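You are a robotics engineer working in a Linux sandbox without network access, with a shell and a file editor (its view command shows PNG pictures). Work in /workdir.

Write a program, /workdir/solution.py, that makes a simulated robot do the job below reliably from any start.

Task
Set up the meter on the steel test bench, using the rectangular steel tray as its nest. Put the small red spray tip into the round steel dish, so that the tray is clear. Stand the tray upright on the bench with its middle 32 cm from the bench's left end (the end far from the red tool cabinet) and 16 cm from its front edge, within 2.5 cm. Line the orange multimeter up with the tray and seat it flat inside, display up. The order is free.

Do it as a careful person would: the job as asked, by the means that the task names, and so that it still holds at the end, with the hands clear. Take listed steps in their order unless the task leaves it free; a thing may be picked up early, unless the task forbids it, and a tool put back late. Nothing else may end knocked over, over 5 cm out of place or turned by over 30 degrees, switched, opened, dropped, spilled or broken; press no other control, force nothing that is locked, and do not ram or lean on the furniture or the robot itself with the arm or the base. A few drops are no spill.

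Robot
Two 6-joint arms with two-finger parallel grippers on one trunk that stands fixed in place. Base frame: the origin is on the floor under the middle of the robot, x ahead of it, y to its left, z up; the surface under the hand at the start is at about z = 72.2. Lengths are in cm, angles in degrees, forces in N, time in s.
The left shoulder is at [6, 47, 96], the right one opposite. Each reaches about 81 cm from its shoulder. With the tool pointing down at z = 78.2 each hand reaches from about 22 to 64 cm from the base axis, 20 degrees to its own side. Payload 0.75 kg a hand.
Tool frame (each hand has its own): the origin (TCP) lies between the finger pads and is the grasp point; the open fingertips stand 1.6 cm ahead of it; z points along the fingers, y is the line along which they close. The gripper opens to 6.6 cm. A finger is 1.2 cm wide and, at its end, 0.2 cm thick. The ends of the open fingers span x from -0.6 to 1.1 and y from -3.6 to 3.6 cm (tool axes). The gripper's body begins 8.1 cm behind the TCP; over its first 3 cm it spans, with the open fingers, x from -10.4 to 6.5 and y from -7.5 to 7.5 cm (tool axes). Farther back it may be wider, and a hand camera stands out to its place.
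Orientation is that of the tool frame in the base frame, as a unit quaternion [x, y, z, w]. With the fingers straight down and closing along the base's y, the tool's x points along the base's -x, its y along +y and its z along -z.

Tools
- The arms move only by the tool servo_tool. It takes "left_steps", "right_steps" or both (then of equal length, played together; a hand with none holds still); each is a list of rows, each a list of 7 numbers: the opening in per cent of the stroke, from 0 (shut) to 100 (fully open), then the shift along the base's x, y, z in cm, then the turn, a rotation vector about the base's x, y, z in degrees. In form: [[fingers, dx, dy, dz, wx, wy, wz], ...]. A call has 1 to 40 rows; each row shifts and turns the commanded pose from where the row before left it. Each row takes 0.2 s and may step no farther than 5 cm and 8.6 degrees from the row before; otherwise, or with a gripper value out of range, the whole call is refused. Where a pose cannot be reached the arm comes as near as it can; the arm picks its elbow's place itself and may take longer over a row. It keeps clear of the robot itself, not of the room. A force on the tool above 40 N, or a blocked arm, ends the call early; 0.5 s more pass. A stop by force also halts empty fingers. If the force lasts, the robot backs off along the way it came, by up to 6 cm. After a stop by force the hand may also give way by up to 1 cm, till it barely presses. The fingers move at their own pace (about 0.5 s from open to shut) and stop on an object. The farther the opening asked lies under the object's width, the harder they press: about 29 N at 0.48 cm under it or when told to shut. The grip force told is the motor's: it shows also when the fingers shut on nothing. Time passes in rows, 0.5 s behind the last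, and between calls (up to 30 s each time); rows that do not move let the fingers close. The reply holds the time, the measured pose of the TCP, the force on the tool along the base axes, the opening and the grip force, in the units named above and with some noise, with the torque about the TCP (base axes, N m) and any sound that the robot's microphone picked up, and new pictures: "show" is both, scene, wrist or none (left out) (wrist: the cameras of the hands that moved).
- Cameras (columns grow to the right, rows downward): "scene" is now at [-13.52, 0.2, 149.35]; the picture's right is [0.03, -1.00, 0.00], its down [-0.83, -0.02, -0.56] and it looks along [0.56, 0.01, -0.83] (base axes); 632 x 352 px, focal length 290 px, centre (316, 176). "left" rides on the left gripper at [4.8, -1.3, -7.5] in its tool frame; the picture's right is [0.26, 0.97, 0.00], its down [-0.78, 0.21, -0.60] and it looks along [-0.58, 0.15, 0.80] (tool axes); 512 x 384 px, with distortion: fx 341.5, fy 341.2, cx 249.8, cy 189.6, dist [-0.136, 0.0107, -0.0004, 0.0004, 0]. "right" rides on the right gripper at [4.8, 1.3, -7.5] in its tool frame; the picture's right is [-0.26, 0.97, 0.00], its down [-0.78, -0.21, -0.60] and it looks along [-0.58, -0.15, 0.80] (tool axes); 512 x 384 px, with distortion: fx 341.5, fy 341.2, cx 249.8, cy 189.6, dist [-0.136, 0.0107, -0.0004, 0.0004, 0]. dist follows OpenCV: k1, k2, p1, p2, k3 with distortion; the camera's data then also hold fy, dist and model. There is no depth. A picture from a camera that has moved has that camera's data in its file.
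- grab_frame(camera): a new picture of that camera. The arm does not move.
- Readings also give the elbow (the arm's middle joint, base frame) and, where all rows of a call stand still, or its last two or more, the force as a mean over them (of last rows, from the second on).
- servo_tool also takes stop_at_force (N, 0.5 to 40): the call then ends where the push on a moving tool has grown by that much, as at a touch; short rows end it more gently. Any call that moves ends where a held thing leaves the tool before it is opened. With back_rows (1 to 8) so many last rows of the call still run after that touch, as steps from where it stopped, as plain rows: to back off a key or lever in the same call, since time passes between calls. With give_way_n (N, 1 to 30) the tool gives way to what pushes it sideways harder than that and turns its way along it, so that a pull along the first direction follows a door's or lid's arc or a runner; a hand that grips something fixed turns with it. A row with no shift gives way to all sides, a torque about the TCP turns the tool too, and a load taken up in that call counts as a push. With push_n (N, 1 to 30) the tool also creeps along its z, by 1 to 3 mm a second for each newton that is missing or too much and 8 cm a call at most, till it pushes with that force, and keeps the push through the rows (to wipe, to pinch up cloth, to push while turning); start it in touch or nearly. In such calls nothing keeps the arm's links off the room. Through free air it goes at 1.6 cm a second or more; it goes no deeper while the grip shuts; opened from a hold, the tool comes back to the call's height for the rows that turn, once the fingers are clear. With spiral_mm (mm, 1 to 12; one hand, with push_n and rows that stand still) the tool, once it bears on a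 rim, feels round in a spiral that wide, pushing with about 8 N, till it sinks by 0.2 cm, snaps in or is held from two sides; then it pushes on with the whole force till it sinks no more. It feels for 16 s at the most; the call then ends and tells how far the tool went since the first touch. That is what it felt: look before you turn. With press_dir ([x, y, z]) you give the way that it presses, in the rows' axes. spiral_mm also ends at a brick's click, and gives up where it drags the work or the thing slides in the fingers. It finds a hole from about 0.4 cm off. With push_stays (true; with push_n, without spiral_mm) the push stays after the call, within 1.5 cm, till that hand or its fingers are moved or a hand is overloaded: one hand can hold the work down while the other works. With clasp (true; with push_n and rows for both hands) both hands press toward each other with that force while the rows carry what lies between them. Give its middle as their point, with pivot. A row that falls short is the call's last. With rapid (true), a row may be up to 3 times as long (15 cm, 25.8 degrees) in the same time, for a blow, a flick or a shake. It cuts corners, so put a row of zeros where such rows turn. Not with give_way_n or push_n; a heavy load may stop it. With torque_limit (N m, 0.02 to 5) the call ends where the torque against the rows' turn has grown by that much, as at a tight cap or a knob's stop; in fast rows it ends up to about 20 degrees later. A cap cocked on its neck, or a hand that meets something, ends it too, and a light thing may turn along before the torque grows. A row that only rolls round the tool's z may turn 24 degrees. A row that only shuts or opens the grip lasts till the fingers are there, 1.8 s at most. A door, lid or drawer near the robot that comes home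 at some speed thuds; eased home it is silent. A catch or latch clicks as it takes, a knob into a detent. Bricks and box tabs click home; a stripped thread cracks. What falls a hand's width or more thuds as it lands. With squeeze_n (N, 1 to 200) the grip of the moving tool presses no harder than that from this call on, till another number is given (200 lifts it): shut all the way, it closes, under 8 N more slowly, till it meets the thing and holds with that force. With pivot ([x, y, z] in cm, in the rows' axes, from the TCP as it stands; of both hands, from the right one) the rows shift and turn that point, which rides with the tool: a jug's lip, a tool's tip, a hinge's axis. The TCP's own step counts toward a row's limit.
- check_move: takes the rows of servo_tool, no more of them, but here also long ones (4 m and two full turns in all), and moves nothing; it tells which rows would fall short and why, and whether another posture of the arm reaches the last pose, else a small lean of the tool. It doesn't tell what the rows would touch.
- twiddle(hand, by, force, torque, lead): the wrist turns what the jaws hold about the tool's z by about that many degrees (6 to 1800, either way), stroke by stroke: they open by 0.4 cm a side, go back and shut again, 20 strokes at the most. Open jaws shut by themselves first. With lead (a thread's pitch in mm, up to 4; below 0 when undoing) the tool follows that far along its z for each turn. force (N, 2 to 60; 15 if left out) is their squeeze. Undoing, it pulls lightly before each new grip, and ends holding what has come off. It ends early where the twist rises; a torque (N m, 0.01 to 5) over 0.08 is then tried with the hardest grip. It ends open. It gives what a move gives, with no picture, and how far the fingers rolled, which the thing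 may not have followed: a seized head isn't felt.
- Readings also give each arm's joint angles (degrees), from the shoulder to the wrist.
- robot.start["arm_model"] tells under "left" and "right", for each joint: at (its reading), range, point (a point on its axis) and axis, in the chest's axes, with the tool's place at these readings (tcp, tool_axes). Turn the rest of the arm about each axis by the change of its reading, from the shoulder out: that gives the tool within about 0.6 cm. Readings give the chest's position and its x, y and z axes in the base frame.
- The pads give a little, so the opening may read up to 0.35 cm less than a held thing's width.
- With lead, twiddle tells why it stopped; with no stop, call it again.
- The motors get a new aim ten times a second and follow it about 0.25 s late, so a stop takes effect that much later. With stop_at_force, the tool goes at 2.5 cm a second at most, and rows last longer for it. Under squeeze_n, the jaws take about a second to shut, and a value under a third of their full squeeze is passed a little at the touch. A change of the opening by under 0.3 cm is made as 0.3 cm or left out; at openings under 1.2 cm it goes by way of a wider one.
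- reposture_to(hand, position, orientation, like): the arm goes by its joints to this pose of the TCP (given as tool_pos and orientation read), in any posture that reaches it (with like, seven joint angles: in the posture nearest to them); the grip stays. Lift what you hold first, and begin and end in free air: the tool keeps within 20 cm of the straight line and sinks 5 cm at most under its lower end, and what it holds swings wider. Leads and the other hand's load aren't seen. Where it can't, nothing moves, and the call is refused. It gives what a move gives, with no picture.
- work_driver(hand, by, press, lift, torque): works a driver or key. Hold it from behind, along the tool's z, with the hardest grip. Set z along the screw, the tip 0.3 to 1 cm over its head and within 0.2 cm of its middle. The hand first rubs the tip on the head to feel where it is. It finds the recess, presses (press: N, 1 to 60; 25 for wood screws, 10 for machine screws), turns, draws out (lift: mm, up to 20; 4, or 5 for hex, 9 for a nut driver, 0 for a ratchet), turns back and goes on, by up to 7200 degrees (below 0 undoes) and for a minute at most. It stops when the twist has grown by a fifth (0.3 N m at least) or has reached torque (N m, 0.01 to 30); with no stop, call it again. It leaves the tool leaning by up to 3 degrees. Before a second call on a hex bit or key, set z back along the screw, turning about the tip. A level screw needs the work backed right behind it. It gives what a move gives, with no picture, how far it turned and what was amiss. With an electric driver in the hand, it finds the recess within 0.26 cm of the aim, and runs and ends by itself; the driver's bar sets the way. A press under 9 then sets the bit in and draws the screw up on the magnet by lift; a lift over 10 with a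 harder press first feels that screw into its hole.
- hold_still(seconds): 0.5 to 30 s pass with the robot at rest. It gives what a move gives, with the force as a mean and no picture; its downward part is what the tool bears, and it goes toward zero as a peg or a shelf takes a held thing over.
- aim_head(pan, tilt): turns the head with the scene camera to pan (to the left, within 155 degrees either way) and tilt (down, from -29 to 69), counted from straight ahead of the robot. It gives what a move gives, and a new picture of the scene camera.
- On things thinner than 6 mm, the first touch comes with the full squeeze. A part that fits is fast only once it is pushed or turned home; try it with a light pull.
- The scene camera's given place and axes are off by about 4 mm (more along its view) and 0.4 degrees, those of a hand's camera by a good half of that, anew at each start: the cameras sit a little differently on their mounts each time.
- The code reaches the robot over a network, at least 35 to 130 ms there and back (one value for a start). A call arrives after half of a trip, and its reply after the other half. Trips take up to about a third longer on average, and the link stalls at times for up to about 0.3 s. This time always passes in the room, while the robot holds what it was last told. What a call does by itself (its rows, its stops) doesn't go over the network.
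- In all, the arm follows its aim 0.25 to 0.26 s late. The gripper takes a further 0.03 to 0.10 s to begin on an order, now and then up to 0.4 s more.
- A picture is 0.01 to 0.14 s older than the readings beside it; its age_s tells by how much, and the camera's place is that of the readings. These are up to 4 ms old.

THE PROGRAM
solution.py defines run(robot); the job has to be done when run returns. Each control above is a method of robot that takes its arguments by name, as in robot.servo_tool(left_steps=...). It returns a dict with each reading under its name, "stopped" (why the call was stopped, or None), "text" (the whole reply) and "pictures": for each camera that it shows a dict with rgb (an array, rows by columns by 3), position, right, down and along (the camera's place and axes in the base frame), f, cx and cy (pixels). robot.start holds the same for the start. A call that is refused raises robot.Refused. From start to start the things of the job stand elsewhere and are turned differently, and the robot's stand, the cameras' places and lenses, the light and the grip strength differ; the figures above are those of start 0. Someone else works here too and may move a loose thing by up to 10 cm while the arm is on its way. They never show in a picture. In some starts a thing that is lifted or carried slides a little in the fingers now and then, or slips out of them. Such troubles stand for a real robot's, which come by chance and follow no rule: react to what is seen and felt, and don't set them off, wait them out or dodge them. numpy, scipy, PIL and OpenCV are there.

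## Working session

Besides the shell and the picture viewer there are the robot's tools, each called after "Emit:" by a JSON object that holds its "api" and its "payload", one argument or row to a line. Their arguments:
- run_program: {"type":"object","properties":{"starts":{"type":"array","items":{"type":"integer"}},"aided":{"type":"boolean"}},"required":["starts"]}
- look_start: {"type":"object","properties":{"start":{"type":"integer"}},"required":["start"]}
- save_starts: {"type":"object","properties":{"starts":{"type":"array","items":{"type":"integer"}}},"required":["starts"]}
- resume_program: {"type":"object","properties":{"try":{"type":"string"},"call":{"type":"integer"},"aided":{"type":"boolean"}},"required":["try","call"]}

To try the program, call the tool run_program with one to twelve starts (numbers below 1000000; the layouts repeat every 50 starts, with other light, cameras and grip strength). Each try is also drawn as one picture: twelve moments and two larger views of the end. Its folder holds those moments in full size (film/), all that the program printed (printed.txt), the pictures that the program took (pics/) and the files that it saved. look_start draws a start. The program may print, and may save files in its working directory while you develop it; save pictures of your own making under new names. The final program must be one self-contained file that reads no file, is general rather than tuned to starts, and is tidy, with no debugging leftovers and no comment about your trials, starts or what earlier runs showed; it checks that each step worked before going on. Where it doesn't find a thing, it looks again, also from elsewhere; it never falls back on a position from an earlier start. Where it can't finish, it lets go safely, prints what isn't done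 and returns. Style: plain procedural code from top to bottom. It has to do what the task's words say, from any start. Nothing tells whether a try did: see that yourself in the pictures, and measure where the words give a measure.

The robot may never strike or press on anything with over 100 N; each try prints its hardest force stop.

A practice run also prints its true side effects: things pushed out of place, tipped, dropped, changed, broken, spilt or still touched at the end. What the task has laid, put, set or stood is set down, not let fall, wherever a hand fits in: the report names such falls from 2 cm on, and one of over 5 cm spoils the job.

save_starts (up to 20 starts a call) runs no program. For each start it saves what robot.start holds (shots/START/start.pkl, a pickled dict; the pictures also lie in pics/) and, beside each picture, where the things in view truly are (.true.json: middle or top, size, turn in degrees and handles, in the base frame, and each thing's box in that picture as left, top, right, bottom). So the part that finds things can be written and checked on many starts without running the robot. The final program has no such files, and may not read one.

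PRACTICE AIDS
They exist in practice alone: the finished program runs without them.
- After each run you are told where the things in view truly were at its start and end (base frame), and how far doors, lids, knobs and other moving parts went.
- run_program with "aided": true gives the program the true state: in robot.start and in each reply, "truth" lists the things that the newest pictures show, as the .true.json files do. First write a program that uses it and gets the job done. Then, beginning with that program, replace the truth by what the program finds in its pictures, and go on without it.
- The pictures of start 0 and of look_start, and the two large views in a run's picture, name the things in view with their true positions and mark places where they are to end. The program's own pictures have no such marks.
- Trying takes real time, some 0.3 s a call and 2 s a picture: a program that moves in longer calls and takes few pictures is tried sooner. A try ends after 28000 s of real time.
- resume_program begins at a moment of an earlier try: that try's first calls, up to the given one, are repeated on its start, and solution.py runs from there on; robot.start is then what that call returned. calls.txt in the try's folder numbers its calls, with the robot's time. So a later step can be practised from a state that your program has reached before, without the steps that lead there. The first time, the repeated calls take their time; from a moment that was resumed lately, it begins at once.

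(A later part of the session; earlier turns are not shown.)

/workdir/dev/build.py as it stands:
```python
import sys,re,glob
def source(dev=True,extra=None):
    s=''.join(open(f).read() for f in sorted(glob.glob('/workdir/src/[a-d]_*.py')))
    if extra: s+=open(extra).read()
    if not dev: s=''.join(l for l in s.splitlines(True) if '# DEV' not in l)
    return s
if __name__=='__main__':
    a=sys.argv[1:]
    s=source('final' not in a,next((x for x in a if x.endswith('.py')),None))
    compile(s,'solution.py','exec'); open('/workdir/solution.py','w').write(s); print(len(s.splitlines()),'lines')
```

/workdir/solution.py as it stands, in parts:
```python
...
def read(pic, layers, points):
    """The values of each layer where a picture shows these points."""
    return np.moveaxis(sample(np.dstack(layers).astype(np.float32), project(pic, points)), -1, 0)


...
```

```bash
cd /workdir; cat src/c_plan.py
```

```text
# ---------------------------------------------------------------- planning

UPPER_ARM, FOREARM, HAND = 30.6, 30.0, 20.0
LEVELS = np.array([-0.6, 3.6, 4.3, 5.7, 9.0, 11.8, 30.0])
CLASP_HEIGHT, CLASP_LEAN = 3.1, 52
PUSH_HEIGHT = 2.6
GYRATION = 7.6  # how far out from its middle the meter rubs on the bench
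SIDE = {"left": 1, "right": -1}
FINGERTIP = {hand: np.array([0.2, SIDE[hand] * OPENING / 2, 1.6]) for hand in HANDS}  # the lower one in a clasp
SHUT_TIP = np.array([0.2, 0, 1.6])
SHUT_EDGES = np.array([[x, side * y, z] for side in (-1, 1)
                       for x, y, z in ((-0.6, 0.2, 1.6), (1.1, 0.2, 1.6), (-1.05, 1.0, -0.5), (1.7, 1.0, -0.5))])
SLIDE, HALFWAY, OVER_RIM = 0.6, 2.1, 4.3  # heights at which things are carried


def ramp(value, easy, limit):
    """A cost: 0 while a value is easy, 1 at its limit, and more beyond."""
    return np.maximum((value - easy) / (limit - easy), 0) ** 2


def room(job, **instead):
    """How far each place on the grid lies from whatever is at least as tall as each of the levels."""
    meter, tray, dish, tip = ({**job, **instead}[name] for name in ("meter", "tray", "dish", "tip"))
    heights = job["clutter"].copy()
    if tip is not None:
        heights[norm(GRID - tip, axis=-1) < 1.2] = LEVELS[1]
    if tray is not None:
        heights[np.abs(beyond(GRID, tray, TRAY) + 0.1) < 0.3] = LEVELS[1]
    if dish is not None:
        heights[np.abs(norm(GRID - dish[:2], axis=-1) - DISH[0] + 0.3) < 0.5] = LEVELS[2]
    if meter is not None:
        heights[beyond(GRID, meter, METER) < 0] = LEVELS[3]
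    heights[GRID[..., 0] < PLATFORM[0]] = LEVELS[5]
    return np.dstack([cv2.distanceTransform(np.uint8(heights < level - 0.01), cv2.DIST_L2, 5) / 2 for level in LEVELS])


def clearance(space, points):
    cells = np.clip(np.round((points[..., :2] - GRID[0, 0]) * 2).astype(int), 0, np.array(GRID.shape[:2]) - 1)
    above = np.float32(np.maximum(points[..., 2:] - BENCH_Z - LEVELS, 0))
    return np.sqrt((space[cells[..., 0], cells[..., 1]] ** 2 + above ** 2).min(-1))


def hand_cost(job, hand, p, tool, space, width=OPENING, reach=(51, 58)):
    """How near poses bring an arm to its reach, to its joints' limits, to a straight wrist, or to other things."""
    x, y, z = np.moveaxis(tool, -1, 0)
    out = p - HAND * z - job[hand]["points"][1]
    far, level, ahead = norm(out, axis=-1), norm(out[..., :2], axis=-1), unit(out * [1, 1, 0])
    dip = np.arccos(np.clip((far ** 2 + FOREARM ** 2 - UPPER_ARM ** 2) / (2 * far * FOREARM), -1, 1))
    dip = (dip - np.arctan2(out[..., 2], level))[..., None]
    forearm = ahead * np.cos(dip) - UP * np.sin(dip)
    hinge = unit(np.cross(forearm, z))
    twist, bend, roll = (np.degrees(np.arccos(np.clip((a * b).sum(-1), -1, 1)))
                         for a, b in ((hinge, np.cross(UP, ahead)), (forearm, z), (hinge, y)))
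    balls = hand_balls(width)
    gaps = clearance(space, p[..., None, :] + balls[:, :3] @ np.swapaxes(tool, -1, -2)) - balls[:, 3]
    return (ramp(far, *reach) + ramp(level, 25, 14) + ramp(bend, 32, 13) + ramp(bend, 100, 122) + ramp(twist, 110, 160)
            + ramp(roll, 120, 165) + ramp(gaps, 0.5 + 0.6 * balls[:, 3], 0.15 * balls[:, 3]).max(-1))


def meter_room(poses, space):
    """How far the meter lies from other things at these poses."""
    return clearance(space + 9 * (LEVELS < 0), place(outline(METER[0], -METER[1], METER[1], 0, 2.0, 1.5)[0], poses)).min(-1)


def plan_view(job, hand, target, shared=False):
    """The cost of a pose from which a hand's camera has a point in the middle of its picture, and that pose.
    If both hands share the view, each keeps to its own side of the point."""
    toward = bearing(target - job[hand]["points"][1])
    options = np.array([(turn, lean) for turn in (0, -20, 20, -40, 40) for lean in (0, 10, 20, 30)])
    tools = np.array([aim(toward + turn, lean) for turn, lean in options])
    places = target - tools @ [-10.5, 2.5 * SIDE[hand], 17.5]
    balls = hand_balls(OPENING)
    aside = SIDE[hand] * (places[:, None, 1] + tools[:, 1] @ balls[:, :3].T - target[1]) - balls[:, 3]
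    costs = hand_cost(job, hand, places, tools, room(job)) + np.abs(options) @ [0.002, 0.005] + shared * ramp(aside.min(1), 4, 2)
    return costs.min(), (places[costs.argmin()], tools[costs.argmin()])


def raised(pose, height):
    return pose * [1, 1, 0, 1, 0, 0] + np.r_[0, 0, BENCH_Z + height, 0, 0, 0]


def aligned(pose, other):
    """The other pose, with that of its two headings which lies nearer to this one's."""
    return raised(other + np.round((pose - other) / 180) * [0, 0, 0, 180, 0, 0], 0)


def clasp_pose(pose, hand, toward, gap=0.0, lift=0.0):
    """The pose of a hand that heads this way with its lower fingertip at the middle of the meter's long side."""
    outward = heading(pose[..., 3]) * SIDE[hand] * np.sign(heading(pose[..., 3])[..., 1:2])
    point = outward * (METER[0] + gap + 0.56 * np.abs(np.cross(outward, heading(toward))[..., 2:])) + UP * CLASP_HEIGHT
    point = point + np.cross(np.radians(pose[..., [4, 5, 3]]) * [1, 1, 0], point)
    tool = aim(toward, CLASP_LEAN, -90 * SIDE[hand])
    return pose[..., :3] + point + UP * lift - tool @ FINGERTIP[hand], tool


def plan_carry(job, starts, end, space):
    """For poses of the meter: the effort of lifting it between both hands and carrying it to an end pose, and the
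    heading that each hand best keeps on the way. A stretched arm cannot squeeze within its force limit."""
    ends = aligned(starts, end)
    path = np.vstack([np.linspace(raised(starts, OVER_RIM), raised(ends, OVER_RIM), 3), [raised(ends, 1.4)]])
    effort, towards = 0, {}
    for hand in HANDS:
        options = wrap(end[3] - 90, 180) - 90 * SIDE[hand] + np.arange(-15, 16, 5)
        costs = [hand_cost(job, hand, *clasp_pose(starts, hand, toward, 0.5, 0.6), space, reach=(43.5, 47.5))
                 + hand_cost(job, hand, *clasp_pose(path, hand, toward), space, reach=(44, 56)).max(0)
                 + ramp(np.abs(wrap(toward - starts[:, 3], 180)), 6, 30) + ramp(abs(wrap(toward - end[3], 180)), 0, 30)
                 for toward in options]
        effort, towards[hand] = effort + np.min(costs, axis=0) / 2, options[np.argmin(costs, axis=0)]
    return effort, towards


def seat_effort(job, starts):
    """How hard it is to seat the meter from these poses, and how much it is there in the tray's way."""
    space = room(job, meter=None, tip=None, tray=job["goal"])
    crowding = ramp(np.minimum(meter_room(starts, space), beyond(starts, job["goal"], TRAY)), 3.2, 0.8)
    return plan_carry(job, starts, job["goal"], space)[0] + crowding


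def staging_place(job):
    """Where the meter is best taken from: beside the tray's place, within easy reach of both hands."""
    goal = job["goal"]
    poses = np.array([goal - [back, aside, 0, 0, 0, 0] for back in range(-2, 20) for aside in np.arange(8, 21, 0.5)])
    return poses[(seat_effort(job, poses) + 0.01 * norm(poses - goal, axis=1)).argmin()]


def push_path(meter, pushes):
    """How the meter slides and turns ahead of a push, and where the pushed point goes, from just short of it.
    Each push is the heading of a side, how far from its middle and how long."""
    side, along, length = pushes.T
    travel = np.linspace(0, length, 5)
    turn = travel * along / GYRATION ** 2
    path = np.tile(raised(meter, 0), turn.shape + (1,))
    path[..., :3] -= (travel * np.sinc(turn / 2 / np.pi))[..., None] * heading(meter[3] + side + np.degrees(turn) / 2)
    path[..., 3] += np.degrees(turn)
    outward, half = heading(path[..., 3] + side), np.where(side % 180, METER[1], METER[0])
    points = path[..., :3] + outward * half[:, None] + np.cross(UP, outward) * along[:, None] + PUSH_HEIGHT * UP
    return path, np.vstack([points[:1] + 1.2 * outward[:1], points])


def pushing_edge(tool, forward):
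    """From the tool point to the edge of the shut fingers that is foremost in a direction, level with their tip."""
    edges = SHUT_EDGES @ np.swapaxes(tool, -1, -2)
    weights = np.exp(20 * edges @ forward[..., None])
    return (edges * weights).sum(-2) / weights.sum(-2) * [1, 1, 0] + tool @ SHUT_TIP * UP


def push_options(job, meter, space):
    """The pushes that can be made on a meter at this pose: for each its cost, where it ends, and how a hand makes it."""
    pushes = np.array([(side, along * (2.7 if side % 180 else 5.1), length) for side in range(0, 360, 90)
                       for along in np.linspace(-1, 1, 7) for length in (1.5, 3, 4.5, 6, 8, 10)])
    path, points = push_path(meter, pushes)
    stances = [(hand, turn, lean) for hand in HANDS for turn in (0, -40, 40, -80, 80) for lean in (0, 20, -20)]
    tools = np.array([[aim(meter[3] + side + 180 + turn, lean) for side in range(0, 360, 90)] for _, turn, lean in stances])
    tools = tools[:, pushes[:, 0].astype(int) // 90]
    edges = pushing_edge(tools, -heading(path[3, :, 3] + pushes[:, 0] + 4 * np.sign(pushes[:, 1])))
    costs = np.array([hand_cost(job, hand, points[[0, 1, 3, 5]] - edge, tool, space, 0).max(0) + abs(turn) / 400 + (lean < 0) / 10
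                      for (hand, turn, lean), tool, edge in zip(stances, tools, edges)])
    for hand, point in job["failed"]:
        costs[[stance[0] == hand for stance in stances]] += 0.5 * (norm(points[0] - point, axis=1) < 2.5)
    gaps = meter_room(path, space)
    crowding = ramp(gaps[1:] + np.maximum(1.2 - gaps[0], 0), 2.2, 0.8).max(0)
    risks = np.maximum(costs.min(0), crowding) + ~on_bench(job["bench"], path[-1], 6)
    return [{"cost": 0.4 + 0.5 * risks[k], "end": path[-1, k], "push": pushes[k], "from": points[0, k], "hand": stances[best][0],
             "tool": tools[best, k], "edge": edges[best, k]} for k, best in enumerate(costs.argmin(0)) if risks[k] < 1]


def plan_push(job, target):
    """The first of up to five pushes that bring the meter most cheaply to a target, or None if none does any good."""
    def outlook(plan):
        spent, _, pose = plan
        far = norm(pose[:2] - target[:2]) / 8 + abs(wrap(pose[3] - target[3], 180)) / 45
        return spent + 1.6 * far + 0.6 * np.tanh(2 * far)

    space, plans = room(job, meter=None), [(0, None, job["meter"])]
    best = plans[0]
    for _ in range(5):
        longer = [(spent + option["cost"], first or option, option["end"])
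                  for spent, first, pose in plans for option in push_options(job, pose, space)]
        cells = {}
        for plan in sorted(longer, key=outlook):
            cells.setdefault(tuple(np.round((aligned(target, plan[2]) - target) / [5, 5, 1, 25, 1, 1])), plan)
        plans = [plan for plan in cells.values() if plan[0] + 0.4 < outlook(best)][:7]
        best = min([best, *cells.values()], key=outlook)
    return best[1]


def wall_pose(pose, wall, along, turn, lean, back=0.0):
    """A hand's pose with its fingers astride one of the tray's walls, or drawn back from there."""
    point = heading(wall) * TRAY + heading(wall + 90) * along + UP * 1.3
    tool = aim(pose[3] + wall + turn, lean)
    return place(point[None], pose)[0] - tool @ [0.2, 0, 1.6 + back], tool


def plan_tray(job, end):
    """The hand and the grip on a wall by which the tray is best taken to this pose, or None."""
    grips = [(wall, along, turn, lean) for wall in range(0, 360, 90) for along in (0, -3, 3) for turn in (-90, 90)
             for lean in (0, 15, 30)]
    poses = [[wall_pose(pose, *grip) for grip in grips] for pose in np.linspace(job["tray"], end, 3)]
    places, tools = (np.array([[pose[k] for pose in row] for row in poses]) for k in (0, 1))
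    awkward = np.array([0.002 * (wall % 180) + 0.04 * abs(along) + 0.005 * lean for wall, along, _, lean in grips])
    start, way = room(job, tray=None), room(job, tray=None, tip=None)
    costs = np.array([np.maximum(hand_cost(job, hand, places[0], tools[0], start, 4),
                                 hand_cost(job, hand, places, tools, way, 4).max(0)) + awkward for hand in HANDS])
    hand, k = np.unravel_index(costs.argmin(), costs.shape)
    print("   plan_tray", HANDS[hand], grips[k], costs.min())  # DEV
    return (HANDS[hand], grips[k]) if costs.min() < 2 else None


def pinch_pose(spot, toward, lean, back=0.0):
    """A hand's pose with its fingertips at the disc of a tip that lies on this spot, or drawn back from there."""
    tool = aim(toward, lean)
    return spot + 0.65 * UP - tool @ (SHUT_TIP + [0.8 * np.sin(np.radians(lean)), 0, back]), tool


def plan_pinch(job, hand, spots, width, best_lean, space):
    """The cost, the spot, the heading and the lean of the best pinch at one of these spots."""
    toward = bearing(spots[0] - job[hand]["points"][1])
    options = [(spot, toward + turn, lean) for spot in spots for turn in range(-105, 106, 15) for lean in range(0, 46, 9)]
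    costs = hand_cost(job, hand, *map(np.array, zip(*[pinch_pose(*option) for option in options])), space, width)
    costs += [0.05 * norm(spot - spots[0]) + 0.002 * abs(turned - toward) + 0.003 * lean + ramp(abs(lean - best_lean), 0, 45)
              for spot, turned, lean in options]
    return costs.min(), options[costs.argmin()]


def plan_drop(job, hand, best_lean):
    spots = at_height(job["dish"][:2], DISH_FLOOR + 0.4) + np.vstack([np.zeros(3), 2 * heading(np.arange(0, 360, 45))])
    return plan_pinch(job, hand, spots, 4.0, best_lean, room(job, tip=None))


def plan_tip(job, spot):
    """The hand, the opening and the pinch by which the tip is best picked up for the dish, or None."""
    plans, space = [], room(job, tip=None)
    for hand in HANDS:
        reach, drop = plan_drop(job, hand, 15)
        for width in (5.4, 4.0):
            cost, pinch = plan_pinch(job, hand, [spot], width, drop[2], space)
            plans.append((reach + cost + 0.2 * (5.4 - width), hand, width, pinch))
    best = min(plans, key=lambda plan: plan[0])
    print("   plan_tip", best, plan_drop(job, best[1], best[3][2]))  # DEV
    return best[1:] if best[0] < 5 else None
```

```bash
cd /workdir; cat src/d_job.py
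```

```text
# ---------------------------------------------------------------- looking

PARKED = {"left": (np.array([30.0, 44, 105]), aim(0, 0)), "right": (np.array([28.0, -40, 107]), aim(0, 0))}
HEAD_VIEWS = ((0, 56), (14, 62), (-16, 62), (0, 46))
SQUEEZE, METER_WEIGHT = 11.0, 4.4
MOST_STEPS, MOST_FAILURES = 20, 5


def park(job):
    away = {hand: PARKED[hand] for hand in HANDS if norm(job[hand]["p"] - PARKED[hand][0]) > 3}
    for hand in away:
        job[hand]["grip"] = 100.0
    return not away or travel(job, away)


def look_at(job, hands, xy, height):
    for hand in hands:
        job[hand]["grip"] = 100.0
    return travel(job, {hand: plan_view(job, hand, at_height(xy[:2], height), len(hands) > 1)[1] for hand in hands}, "wrist")


def nearer_hand(job, xy):
    return min(HANDS, key=lambda hand: plan_view(job, hand, at_height(xy[:2], 0))[0])


def on_tray(job):
    """Whether any part of the meter lies over the tray."""
    points = place(outline(METER[0], -METER[1], METER[1], 0, 1.0, 1.5)[0], job["meter"])
    return job["tray"] is not None and beyond(points, job["tray"], TRAY).min() < -1.0


def seated(job):
    meter, tray = job["meter"], job["tray"]
    corners = place(outline(METER[0], -METER[1], METER[1], 0, 1.0, 1.5)[0], meter)
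    return beyond(corners, tray, TRAY).max() < 0.5 and corners[:, 2].max() < BENCH_Z + TRAY_FLOOR + 1.6


def tip_in_dish(job):
    return job["tip"] is not None and norm(job["tip"] - job["dish"][:2]) < DISH[0] - 0.5


def tray_off(job):
    return norm(job["tray"][:2] - job["goal"][:2])


def still_there(job, hands, name, planned, enough=any):
    """Whether these hands' newest pictures show a thing where it was when the step was planned."""
    return enough([observe(job, hand, name) for hand in hands]) and norm(job[name][:2] - planned[:2]) < 2


def scene_shows_meter(job):
    """Whether the newest scene picture shows the meter where it is thought to lie."""
    fit = fit_meter(scene_picture(job), job["meter"], FLAT * [2, 2, 1, 8, 1, 1])
    print("   scene_shows_meter", fit["pose"] - job["meter"], fit["view"], fit["found"])  # DEV
    return fit["view"] > 0.3 and fit["found"] > 0.75 and norm(fit["pose"][:2] - job["meter"][:2]) < 1.5


def see_tip(job, hand):
    """Notes where a hand's newest picture shows the tip. False if it shows none."""
    tip = find_tip(without(hand_picture(job, hand), job["meter"], METER), job["bench"])
    job["tip"] = job["tip"] if tip is None else tip
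    return tip is not None


def see_meter(job, hands):
    """Notes the meter's pose, with its height and tilt, from these hands' newest pictures. False if they do not show it."""
    pics = [hand_picture(job, hand) for hand in hands]
    fits = [fit_meter(pic, job["meter"], np.array([1, 1, 1, 4, 8, 8.0])) for pic in pics]
    for fit in fits: print("   see_meter", fit["pose"], fit["view"], fit["found"], np.sqrt(np.diag(fit["doubt"])))  # DEV
    fits = [fit for fit in fits if fit["view"] > 0.2 and fit["found"] > 0.65]
    if fits:
        weights = [np.linalg.inv(fit["doubt"] + np.diag(np.square([0.15, 0.15, 0.15, 0.7, 0.7, 0.7]))) for fit in fits]
        job["meter"] = np.linalg.solve(sum(weights), sum(weight @ fit["pose"] for weight, fit in zip(weights, fits)))
    return bool(fits)


def read_scene(job):
    """Notes all that the newest scene picture shows, and gives the names of what it does not."""
    pic = scene_picture(job)
    bench = job["bench"] = job["bench"] or find_bench(pic)
    if bench is None:
        return ["bench"]
    goal = np.array([bench["back"] - BENCH_DEPTH + FROM_FRONT, bench["left"] - FROM_LEFT]) @ axes_of(bench["turn"])
    job["goal"] = flat_pose(goal, bench["turn"] + 90)
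    meter = find_meter(pic, bench)
    if meter is None:
        return ["meter"]
    note(job, "meter", meter)
    pic = without(pic, meter, METER)
    tip = find_tip(pic, bench)
    if tip is not None:
        job["tip"], pic = tip, without(pic, flat_pose(tip), TIP)
    (dish, dish_score), (job["likely tray"], tray_score) = find_vessels(pic, bench)
    if dish_score > SURE:
        job["dish"] = dish
    if tray_score > SURE:
        note(job, "tray", job["likely tray"])
    for name, size in (("meter", METER), ("tray", TRAY), ("dish", DISH)):
        pic = pic if job[name] is None else without(pic, job[name], size, 1.2)
    job["clutter"] = clutter_heights(pic if tip is None else without(pic, flat_pose(tip), TIP, 1), bench)
    return [name for name, seen in (("dish", dish_score > SURE), ("tip", tip is not None), ("tray", tray_score > SURE)) if not seen]


def survey(job):
    """Finds all things anew with the hands out of the way. Gives the names of those that could not be found."""
    park(job)
    missing = None
    for pan, tilt in HEAD_VIEWS:
        take(job, job["robot"].aim_head(pan=pan, tilt=tilt))
        unseen = read_scene(job)
        missing = unseen if missing in (None, ["bench"], ["meter"]) else [name for name in missing if name in unseen]
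        if missing in (["bench"], ["meter"]) or "dish" in missing:
            continue
        if tip_in_dish(job) and "tip" in missing:
            missing.remove("tip")
        if on_tray(job) or "tray" in missing:
            missing = [name for name in missing if name != "tray"] + ([] if inspect_tray(job) else ["tray"])
        if missing == ["tip"] and search_tip(job):
            missing = []
        park(job)
        if not missing:
            break
    return missing


def inspect_tray(job):
    """Looks closely for the tray wherever it may stand, and at how the meter lies in it."""
    for guess in (job["tray"], job["likely tray"], job["meter"]):
        if guess is not None:
            note(job, "tray", raised(guess, 0))
            look_at(job, ["left"], guess, 3)
            if observe(job, "left", "tray"):
                return not on_tray(job) or see_meter(job, ["left"])
    job["tray"] = None
    return False


def search_tip(job):
    """Looks for the tip with the hands' cameras: where it was last, and round the dish, the tray and the meter."""
    for xy in (job["tip"], job["dish"], job["tray"], job["meter"]):
        if xy is not None:
            hand = nearer_hand(job, xy)
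            look_at(job, [hand], xy, 0)
            if see_tip(job, hand):
                return True
            park(job)
    return False


# ---------------------------------------------------------------- one hand: the tray and the tip

def withdraw(job, hand, width, show="none"):
    """Opens a hand and draws it back along its fingers."""
    arm = job[hand]
    set_grip(job, hand, width)
    return move(job, {hand: [(arm["p"] - 6 * arm["R"][:, 2], arm["R"])]}, step=2, show=show)


def move_tray(job, target):
    """Carries the tray to a pose by one of its walls, just clear of the bench."""
    grip = plan_tray(job, aligned(job["tray"], target))
    if grip is None:
        return False
    hand, grip = grip
    planned = job["tray"].copy()
    if not (look_at(job, [hand], planned, 2) and still_there(job, [hand], "tray", planned)
            and travel(job, {hand: wall_pose(job["tray"], *grip, 4)}, "wrist") and still_there(job, [hand], "tray", planned)):
        return False
    start, end = job["tray"], aligned(job["tray"], target)
    job[hand]["grip"] = 100 * 4 / OPENING
    done = (move(job, {hand: [wall_pose(start, *grip, 3), wall_pose(start, *grip)]}, step=0.8)
            and set_grip(job, hand, 0)
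            and move(job, {hand: [wall_pose(raised(pose, SLIDE), *grip) for pose in (start, end)]}, step=1.2)
            and move(job, {hand: [wall_pose(end, *grip)]}, step=0.4))
    print("   tray width", job[hand]["width"])  # DEV
    withdraw(job, hand, 3.5)
    return done


def tip_spot(job):
    inside = beyond(job["tip"], job["tray"], TRAY) < 0
    return at_height(job["tip"], TRAY_FLOOR if inside else 0)


def pick_tip(job):
    """Pinches the tip by its disc and lifts it. Gives the hand that holds it and its pinch, or None."""
    plan = plan_tip(job, tip_spot(job))
    if plan is None:
        return None
    hand, width, (planned, toward, lean) = plan
    if not look_at(job, [hand], planned, 1):
        return None
    observe(job, hand, "tray")
    job[hand]["grip"] = 100 * width / OPENING
    for back in (6, 3):
        if not see_tip(job, hand) or norm(job["tip"] - planned[:2]) > 2:
            return None
        pose = pinch_pose(tip_spot(job), toward, lean, back)
        if not (travel(job, {hand: pose}, "wrist") if back > 4 else move(job, {hand: [pose]}, step=1.5, show="wrist")):
            return None
    if (see_tip(job, hand) and norm(job["tip"] - planned[:2]) < 2
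            and move(job, {hand: [pinch_pose(tip_spot(job), toward, lean, back) for back in (2, 0)]}, step=0.8)
            and set_grip(job, hand, 0) and holds_tip(job, hand)
            and move(job, {hand: [pinch_pose(at_height(job["tip"], 4.6), toward, lean)]}, step=1.2)
            and holds_tip(job, hand)):
        return hand, (tip_spot(job), toward, lean)
    withdraw(job, hand, 4)
    return None


def holds_tip(job, hand):
    print("   tip width", job[hand]["width"])  # DEV
    return 0.6 < job[hand]["width"] < 3.4


def see_dish(job):
    """Notes where the newest scene picture shows the dish, unless the arm hides it."""
    pic = without(without(scene_picture(job), job["meter"], METER), job["tray"], TRAY)
    dish, score = find_dish(pic, job["bench"])
    print("   see_dish", dish[:2], score)  # DEV
    if score > SURE and norm(dish[:2] - job["dish"][:2]) < 12:
        job["dish"] = dish


def move_tip(job):
    """Takes the tip to the dish, just above the rims, and sets it down there; failing that, puts it back."""
    held = pick_tip(job)
    if held is None:
        return False
    hand, pinch = held
    for short, height in ((11, 4.5), (10.5, 5.2), (0, 5.2), (0, 5.2)):
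        spot, toward, lean = plan_drop(job, hand, pinch[2])[1]
        height = height if beyond(np.linspace(pinch[0], spot, 20), job["meter"], METER).min() > 4 else 7
        above = at_height(spot[:2] - short * unit(spot[:2] - pinch[0][:2]), height)
        done = move(job, {hand: [pinch_pose(above, toward, lean)]}, step=2, show="scene") and holds_tip(job, hand)
        if done:
            see_dish(job)
        if not done or norm(above[:2] - job["dish"][:2]) < 3.2:
            break
    if done:
        move(job, {hand: [pinch_pose(spot, toward, lean)]}, step=0.7)
    elif holds_tip(job, hand):
        move(job, {hand: [pinch_pose(at_height(pinch[0][:2], height), *pinch[1:]), pinch_pose(*pinch)]}, step=1.2)
    job["tip"] = None
    withdraw(job, hand, 4, "wrist")
    return see_tip(job, hand) and tip_in_dish(job)


def push_meter(job, plan):
    """Slides and turns the meter on the bench with the shut fingers of one hand."""
    hand, tool, planned = plan["hand"], plan["tool"], job["meter"].copy()

    def way():
        return [(point - plan["edge"], tool) for point in push_path(job["meter"], plan["push"][None])[1][:, 0]]

    print("   push", plan["hand"], plan["push"], plan["cost"], plan["end"])  # DEV
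    if not (look_at(job, [hand], planned, 3) and still_there(job, [hand], "meter", planned)):
        return False
    if not (travel(job, {hand: (way()[0][0] + 6 * UP, tool)}, "both")
            and (still_there(job, [hand], "meter", planned) or scene_shows_meter(job))):
        return False
    done = set_grip(job, hand, 0) and move(job, {hand: way()[:1]}, step=1.2) and move(job, {hand: way()[1:]}, step=0.8, learn=0)
    if not done:
        job["failed"].append((hand, plan["from"]))
    back = job[hand]["p"] + 1.2 * heading((plan["end"] if done else planned)[3] + plan["push"][0])
    move(job, {hand: [(back, tool), (back + 6 * UP, tool)]}, step=1.5)
    return done


# ---------------------------------------------------------------- both hands: the meter

def between_fingertips(job):
    """The pose of the line from the left lower fingertip to the right one, and its length."""
    left, right = (job[hand]["p"] + job[hand]["R"] @ FINGERTIP[hand] for hand in HANDS)
    return np.r_[(left + right) / 2, bearing(right - left), 0, 0], norm(right - left)


def levelled(pose):
    """The pose that the meter takes if it swings level about its clasped middle."""
    return np.r_[place(CLASP_HEIGHT * UP[None], pose)[0] - CLASP_HEIGHT * UP, pose[3], 0, 0]


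def mark_hold(job, hold):
    """Notes how the meter lies between the fingertips. False if that is no safe hold."""
    line, hold["width"] = between_fingertips(job)
    hold["offset"] = line - levelled(job["meter"])
    print("   hold", hold["offset"], "width %.2f" % hold["width"], job["meter"], dev_truth(job))  # DEV
    return norm(hold["offset"][:3] - UP * CLASP_HEIGHT) < 1.8 and abs(hold["width"] - 2 * METER[0]) < 1.4


def squeeze(job):
    """Has both hands press toward each other from where they now are."""
    inward = heading(between_fingertips(job)[0][3])
    for hand in HANDS:
        job[hand].update(slack=np.zeros(6), bias=np.zeros(6), push=SIDE[hand] * inward * SQUEEZE)
    return play(job, {hand: [lead(job[hand], job[hand]["q"])] for hand in HANDS}, "none", 1)


def clasp(job, hold):
    """Brings both lower fingertips against the meter, looking again on the way. False if it is not between them."""
    planned = job["meter"].copy()

    def poses(gaps, lift):
        return {hand: clasp_pose(job["meter"], hand, hold[hand], gap, lift) for hand, gap in zip(HANDS, gaps)}

    def go(gaps, lift, **options):
        return move(job, {hand: [pose] for hand, pose in poses(gaps, lift).items()}, **options)

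    for hand in HANDS:
        job[hand]["touch"] = FINGERTIP[hand]
    return (look_at(job, HANDS, planned, 3) and still_there(job, HANDS, "meter", planned, all)
            and travel(job, poses((3, 3), 6), "wrist") and still_there(job, HANDS, "meter", planned)
            and go((1.5, 1.5), 1.5, step=2, show="wrist") and still_there(job, HANDS, "meter", planned)
            and go((0.7, 0.9), 0.2, step=1) and go((0.15, 0.6), 0, step=0.4)
            and move(job, {"right": [poses((0, -0.3), 0)["right"]]}, step=0.4, learn=0)
            and squeeze(job) and squeeze(job) and mark_hold(job, hold))


def carry(job, hold, end, look=False):
    """Takes the clasped meter to a pose in short moves, keeping up the squeeze till it is about to land.
    In a lift a stretched arm goes first, so that the other does not bear down on it. False if it does not get there."""
    start = levelled(job["meter"])
    count = int(max(norm(end[:3] - start[:3]) / 4.6, abs(end[3] - start[3]) / 12)) + 1
    for k, pose in enumerate(np.linspace(start, end, count + 1)[1:]):
        line, ways = pose + hold["offset"], {}
        for hand in HANDS:
            arm, inward, tool = job[hand], SIDE[hand] * heading(line[3]), aim(hold[hand], CLASP_LEAN, -90 * SIDE[hand])
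            arm["push"] = inward * SQUEEZE + UP * METER_WEIGHT / 2
            if pose[2] < BENCH_Z + 1:
                arm.update(push=inward * 0.6 * SQUEEZE, slack=np.zeros(6))
            ways[hand] = [(line[:3] - inward * hold["width"] / 2 - tool @ FINGERTIP[hand], tool)]
            if k == 0 and end[2] > start[2] + 1.5:
                stretch = norm(arm["p"] - HAND * tool[:, 2] - arm["points"][1])
                ways[hand].insert(0, (arm["p"] + UP * np.interp(stretch, [42, 47], [0, 1]), arm["R"]))
        moved = move(job, ways, step=0.7, learn=0.4, show="wrist" if look and k == count - 1 else "none")
        line, width = between_fingertips(job)
        job["meter"] = pose + wrap(line - hold["offset"] - pose)
        print("   carry", job["meter"] - pose, "width %.2f" % width, dev_truth(job))  # DEV
        hold.update(lost=bool(job["reply"]["stopped"]) or abs(width - hold["width"]) > 0.7, width=width)
        if hold["lost"] or not moved:
            return False
    return not look or see_meter(job, HANDS) and mark_hold(job, hold)


def unclasp(job):
    """Eases the squeeze and takes both hands out and up."""
    outward = -heading(between_fingertips(job)[0][3])
    for hand in HANDS:
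        job[hand]["push"], job[hand]["bias"] = np.zeros(3), np.zeros(6)
    for out, up, step in ((0.7, 0.3, 0.5), (2.5, 6, 1.8)):
        move(job, {hand: [(job[hand]["p"] + SIDE[hand] * out * outward + up * UP, job[hand]["R"])] for hand in HANDS},
             step=step, learn=0)


def line_up(job, hold):
    """Brings the held meter over the tray, by what the hands' cameras show of both. False if the tray is not there."""
    for _ in range(4):
        if not (carry(job, hold, raised(aligned(job["meter"], job["tray"]), OVER_RIM), look=True)
                and any([observe(job, hand, "tray", 0.06) for hand in HANDS])
                and see_meter(job, HANDS) and mark_hold(job, hold)):
            return False
        miss = levelled(job["meter"]) - aligned(job["meter"], job["tray"])
        across, along = axes_of(job["tray"][3]) @ miss[:2]
        print("   line_up %.2f %.2f" % (across, along), miss)  # DEV
        if abs(across) < 0.55 and abs(along) < 0.3 and abs(miss[3]) < 3:
            break
    return True


def lower_in(job, hold):
    """Lowers the held meter into the tray. If an edge catches on the rim, draws it off toward its low side."""
    target, axes = aligned(job["meter"], job["tray"]), axes_of(job["meter"][3])
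    hanging = axes[0] * (job["meter"][4:] @ axes[0])
    for _ in range(3):
        if not carry(job, hold, raised(target, HALFWAY), look=True):
            break
        tilt = job["meter"][4:] - hanging
        pitch, roll = np.abs(axes @ tilt)
        print("   lower_in tilt", tilt, job["meter"][2] - BENCH_Z)  # DEV
        if pitch < 4.5 and job["meter"][2] + METER[0] * np.radians(roll) < BENCH_Z + TRAY[2] - 0.2:
            break
        target[:2] += 0.6 * unit(tilt[::-1] * [1, -1])
    return not hold["lost"] and carry(job, hold, raised(target, TRAY_FLOOR + 0.2))


def set_down(job, hold, pose):
    """Carries the held meter on to a free place on the bench and lowers it there."""
    way = [raised(job["meter"], OVER_RIM), raised(pose, OVER_RIM)] * int(on_tray(job)) + [raised(pose, HALFWAY), raised(pose, 0.2)]
    return all(carry(job, hold, step) for step in way)


def carry_meter(job, into_tray):
    """Takes the meter between both hands into the tray, or out of it. If the tray is gone, it is put back."""
    end = job["tray"] if into_tray else staging_place(job)
    effort, towards = plan_carry(job, job["meter"][None], end, room(job, meter=None, tip=None))
    hold = {hand: towards[hand][0] for hand in HANDS}
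    print("   carry_meter", effort, hold)  # DEV
    if effort[0] > 2:
        return False
    done = clasp(job, hold)
    if done:
        home = aligned(job["meter"], staging_place(job)) if on_tray(job) else job["meter"].copy()
        done = carry(job, hold, raised(job["meter"], OVER_RIM), look=True)
        if done and into_tray and line_up(job, hold):
            done = lower_in(job, hold)
        else:
            done = not hold["lost"] and set_down(job, hold, home) and not into_tray
    unclasp(job)
    return done


# ---------------------------------------------------------------- the job

def undone(job):
    checks = {"the tip is not in the dish": tip_in_dish(job), "the tray is not in its place": tray_off(job) < 1.8,
              "the meter is not seated in the tray": seated(job)}
    return [text for text, good in checks.items() if not good]


def next_step(job):
    """Does what is next to do, by how things now stand."""
    if on_tray(job):
        return carry_meter(job, into_tray=tip_in_dish(job) and tray_off(job) < 1.8)
    if not tip_in_dish(job) and beyond(job["tip"], job["tray"], TRAY) > 0:
        return move_tip(job)
    target = staging_place(job)
    now, best = seat_effort(job, np.array([job["meter"], target]))
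    print("   effort %.2f %.2f" % (now, best), target)  # DEV
    push = plan_push(job, target) if now > best + 0.2 else None
    if push is not None:
        return push_meter(job, push)
    if tray_off(job) > 0.9 or abs(wrap(job["tray"][3] - job["goal"][3], 180)) > 8:
        return move_tray(job, job["goal"])
    if not tip_in_dish(job):
        return move_tip(job)
    return carry_meter(job, into_tray=True)


def dev_truth(job):  # DEV
    return " ".join("%s(%.1f %.1f %.1f %d %d)" % (t["name"].split()[-1][-5:], *t["centre"], t["yaw"], t["tilt"]) for t in job["reply"].get("truth", []) if t["name"] in ("orange multimeter", "steel drip tray", "red spray tip"))  # DEV


def run(robot):
    import contextlib  # DEV
    with open("dev.txt", "w") as f, contextlib.redirect_stdout(f):  # DEV
        try: work(robot)  # DEV
        finally: pickle.dump(LOG, open("log.pkl", "wb"))  # DEV
    print("".join(l.replace("== done ", "")[0] for l in open("dev.txt") if l.startswith(("== done", "Stop"))), open("dev.txt").readlines()[-1])  # DEV
def work(robot):  # DEV
    job, failures = new_job(robot), 0
    for step in range(MOST_STEPS + 1):
        missing = survey(job)
        print("== t", job["reply"]["time"], missing, *["%s %s" % (k, None if job[k] is None else job[k].round(1).tolist()) for k in ("goal", "meter", "tray", "dish", "tip")], dev_truth(job))  # DEV
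        left = ["the %s was not found" % name for name in missing] or undone(job)
        if missing or not left or step == MOST_STEPS or failures == MOST_FAILURES:
            break
        failures = 0 if next_step(job) else failures + 1
        print("== done", not failures)  # DEV
    park(job)
    print("Not done: " + "; ".join(left) if left else "Done.")
```

```bash
cd /workdir; cp -r src src_v5; python3 dev/build.py final; grep -n "DEV\|LOG\|pickle" solution.py | head; wc -l solution.py; python3 -c "import ast;ast.parse(open('solution.py').read())"
```

```text
1358 lines
1358 solution.py
```

Emit:
{"api": "run_program", "payload": {
  "starts": [25,27,29]
}}

```text
start 25: the program ran to its end; ended at 179 s after 61 calls; force stops 0; side effects: none; picture: runs/032_start25/film.png
truly, at the start (base frame, cm): red spray tip middle [37.0, 26.1, 74.0], turned -90.0 degrees; parts dish top [58.3, 9.9, 73.6], turned 7.0 degrees; steel drip tray middle [37.0, 26.1, 73.9], turned -90.0 degrees; the steel test bench top [42.0, 15.0, 72.2], turned -90.0 degrees; orange multimeter middle [30.4, -5.3, 75.0], turned 84.0 degrees; drip tray top [37.0, 26.1, 72.6], turned -90.0 degrees; steel parts dish middle [58.3, 9.9, 74.3], turned 7.0 degrees; black spray gun middle [50.3, -19.5, 73.8], turned -80.0 degrees; black filter housing middle [67.0, -14.2, 76.6], turned -90.0 degrees; brass hose union middle [41.0, -35.2, 73.7], turned -110.0 degrees; brass hose nipple middle [27.0, -36.2, 73.9], turned -50.0 degrees
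truly, at the end (base frame, cm): red spray tip middle [56.8, 11.9, 75.0], turned -27.0 degrees; parts dish top [58.3, 9.9, 73.6], turned 7.0 degrees; steel drip tray middle [36.2, 9.2, 73.9], turned -91.0 degrees; the steel test bench top [42.0, 15.0, 72.2], turned -90.0 degrees; orange multimeter middle [36.0, 9.3, 75.4], turned 89.0 degrees; motor shaft middle [32.8, -59.4, 83.5], turned to 0.0 degrees (shut 0.0, open 360.0); brass hose nipple middle [27.0, -36.2, 73.9], turned -50.0 degrees; brass hose union middle [41.0, -35.2, 73.7], turned -110.0 degrees; black spray gun middle [50.3, -19.5, 73.8], turned -80.0 degrees
truly, parts that move: motor shaft turns from 0 (shut) to 360 (open) degrees: 0 at the start, 0 to 0 on the way, 0 at the end
Done.

start 27: the program ran to its end; ended at 152 s after 56 calls; force stops 0; side effects: none; picture: runs/032_start27/film.png
truly, at the start (base frame, cm): red spray tip middle [40.2, 22.0, 74.0], turned -90.0 degrees; parts dish top [57.6, 4.4, 73.6], turned -21.0 degrees; steel drip tray middle [40.2, 22.0, 73.9], turned -90.0 degrees; the steel test bench top [42.0, 15.0, 72.2], turned -90.0 degrees; orange multimeter middle [31.0, -15.5, 75.0], turned -113.0 degrees; drip tray top [40.2, 22.0, 72.6], turned -90.0 degrees; brass hose nipple middle [27.0, -36.2, 73.9], turned -50.0 degrees; steel parts dish middle [57.6, 4.4, 74.3], turned -21.0 degrees
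truly, at the end (base frame, cm): red spray tip middle [57.8, 4.7, 75.0], turned -119.0 degrees; parts dish top [57.6, 4.4, 73.6], turned -21.0 degrees; steel drip tray middle [36.5, 10.7, 73.9], turned -91.0 degrees; the steel test bench top [42.0, 15.0, 72.2], turned -90.0 degrees; orange multimeter middle [36.3, 10.7, 75.4], turned -90.0 degrees; motor shaft middle [32.8, -59.4, 83.5], turned to 0.0 degrees (shut 0.0, open 360.0); brass hose nipple middle [27.0, -36.2, 73.9], turned -50.0 degrees; brass hose union middle [44.2, -39.4, 73.7], turned -110.0 degrees
truly, parts that move: motor shaft turns from 0 (shut) to 360 (open) degrees: 0 at the start, 0 to 0 on the way, 0 at the end
Done.

start 29: the program ran to its end; ended at 209 s after 72 calls; force stops 0; side effects: none; picture: runs/032_start29/film.png
truly, at the start (base frame, cm): red spray tip middle [42.2, 17.0, 74.0], turned -90.0 degrees; parts dish top [59.0, -1.4, 73.6], turned -167.0 degrees; steel drip tray middle [42.2, 17.0, 73.9], turned -90.0 degrees; the steel test bench top [42.0, 10.0, 72.2], turned -90.0 degrees; orange multimeter middle [35.7, -13.7, 75.0], turned -159.0 degrees; drip tray top [42.2, 17.0, 72.6], turned -90.0 degrees; steel parts dish middle [59.0, -1.4, 74.3], turned -167.0 degrees
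truly, at the end (base frame, cm): red spray tip middle [59.6, -1.2, 75.0], turned -93.0 degrees; parts dish top [59.0, -1.4, 73.6], turned -167.0 degrees; steel drip tray middle [38.2, 5.0, 73.9], turned -88.0 degrees; the steel test bench top [42.0, 10.0, 72.2], turned -90.0 degrees; orange multimeter middle [38.1, 5.2, 75.4], turned -89.0 degrees; brass hose nipple middle [27.0, -41.2, 73.9], turned -50.0 degrees; motor shaft middle [32.8, -64.4, 83.5], turned to 0.0 degrees (shut 0.0, open 360.0); brass hose union middle [46.2, -44.4, 73.7], turned -110.0 degrees
truly, parts that move: motor shaft turns from 0 (shut) to 360 (open) degrees: 0 at the start, 0 to 0 on the way, 0 at the end
Done.
```

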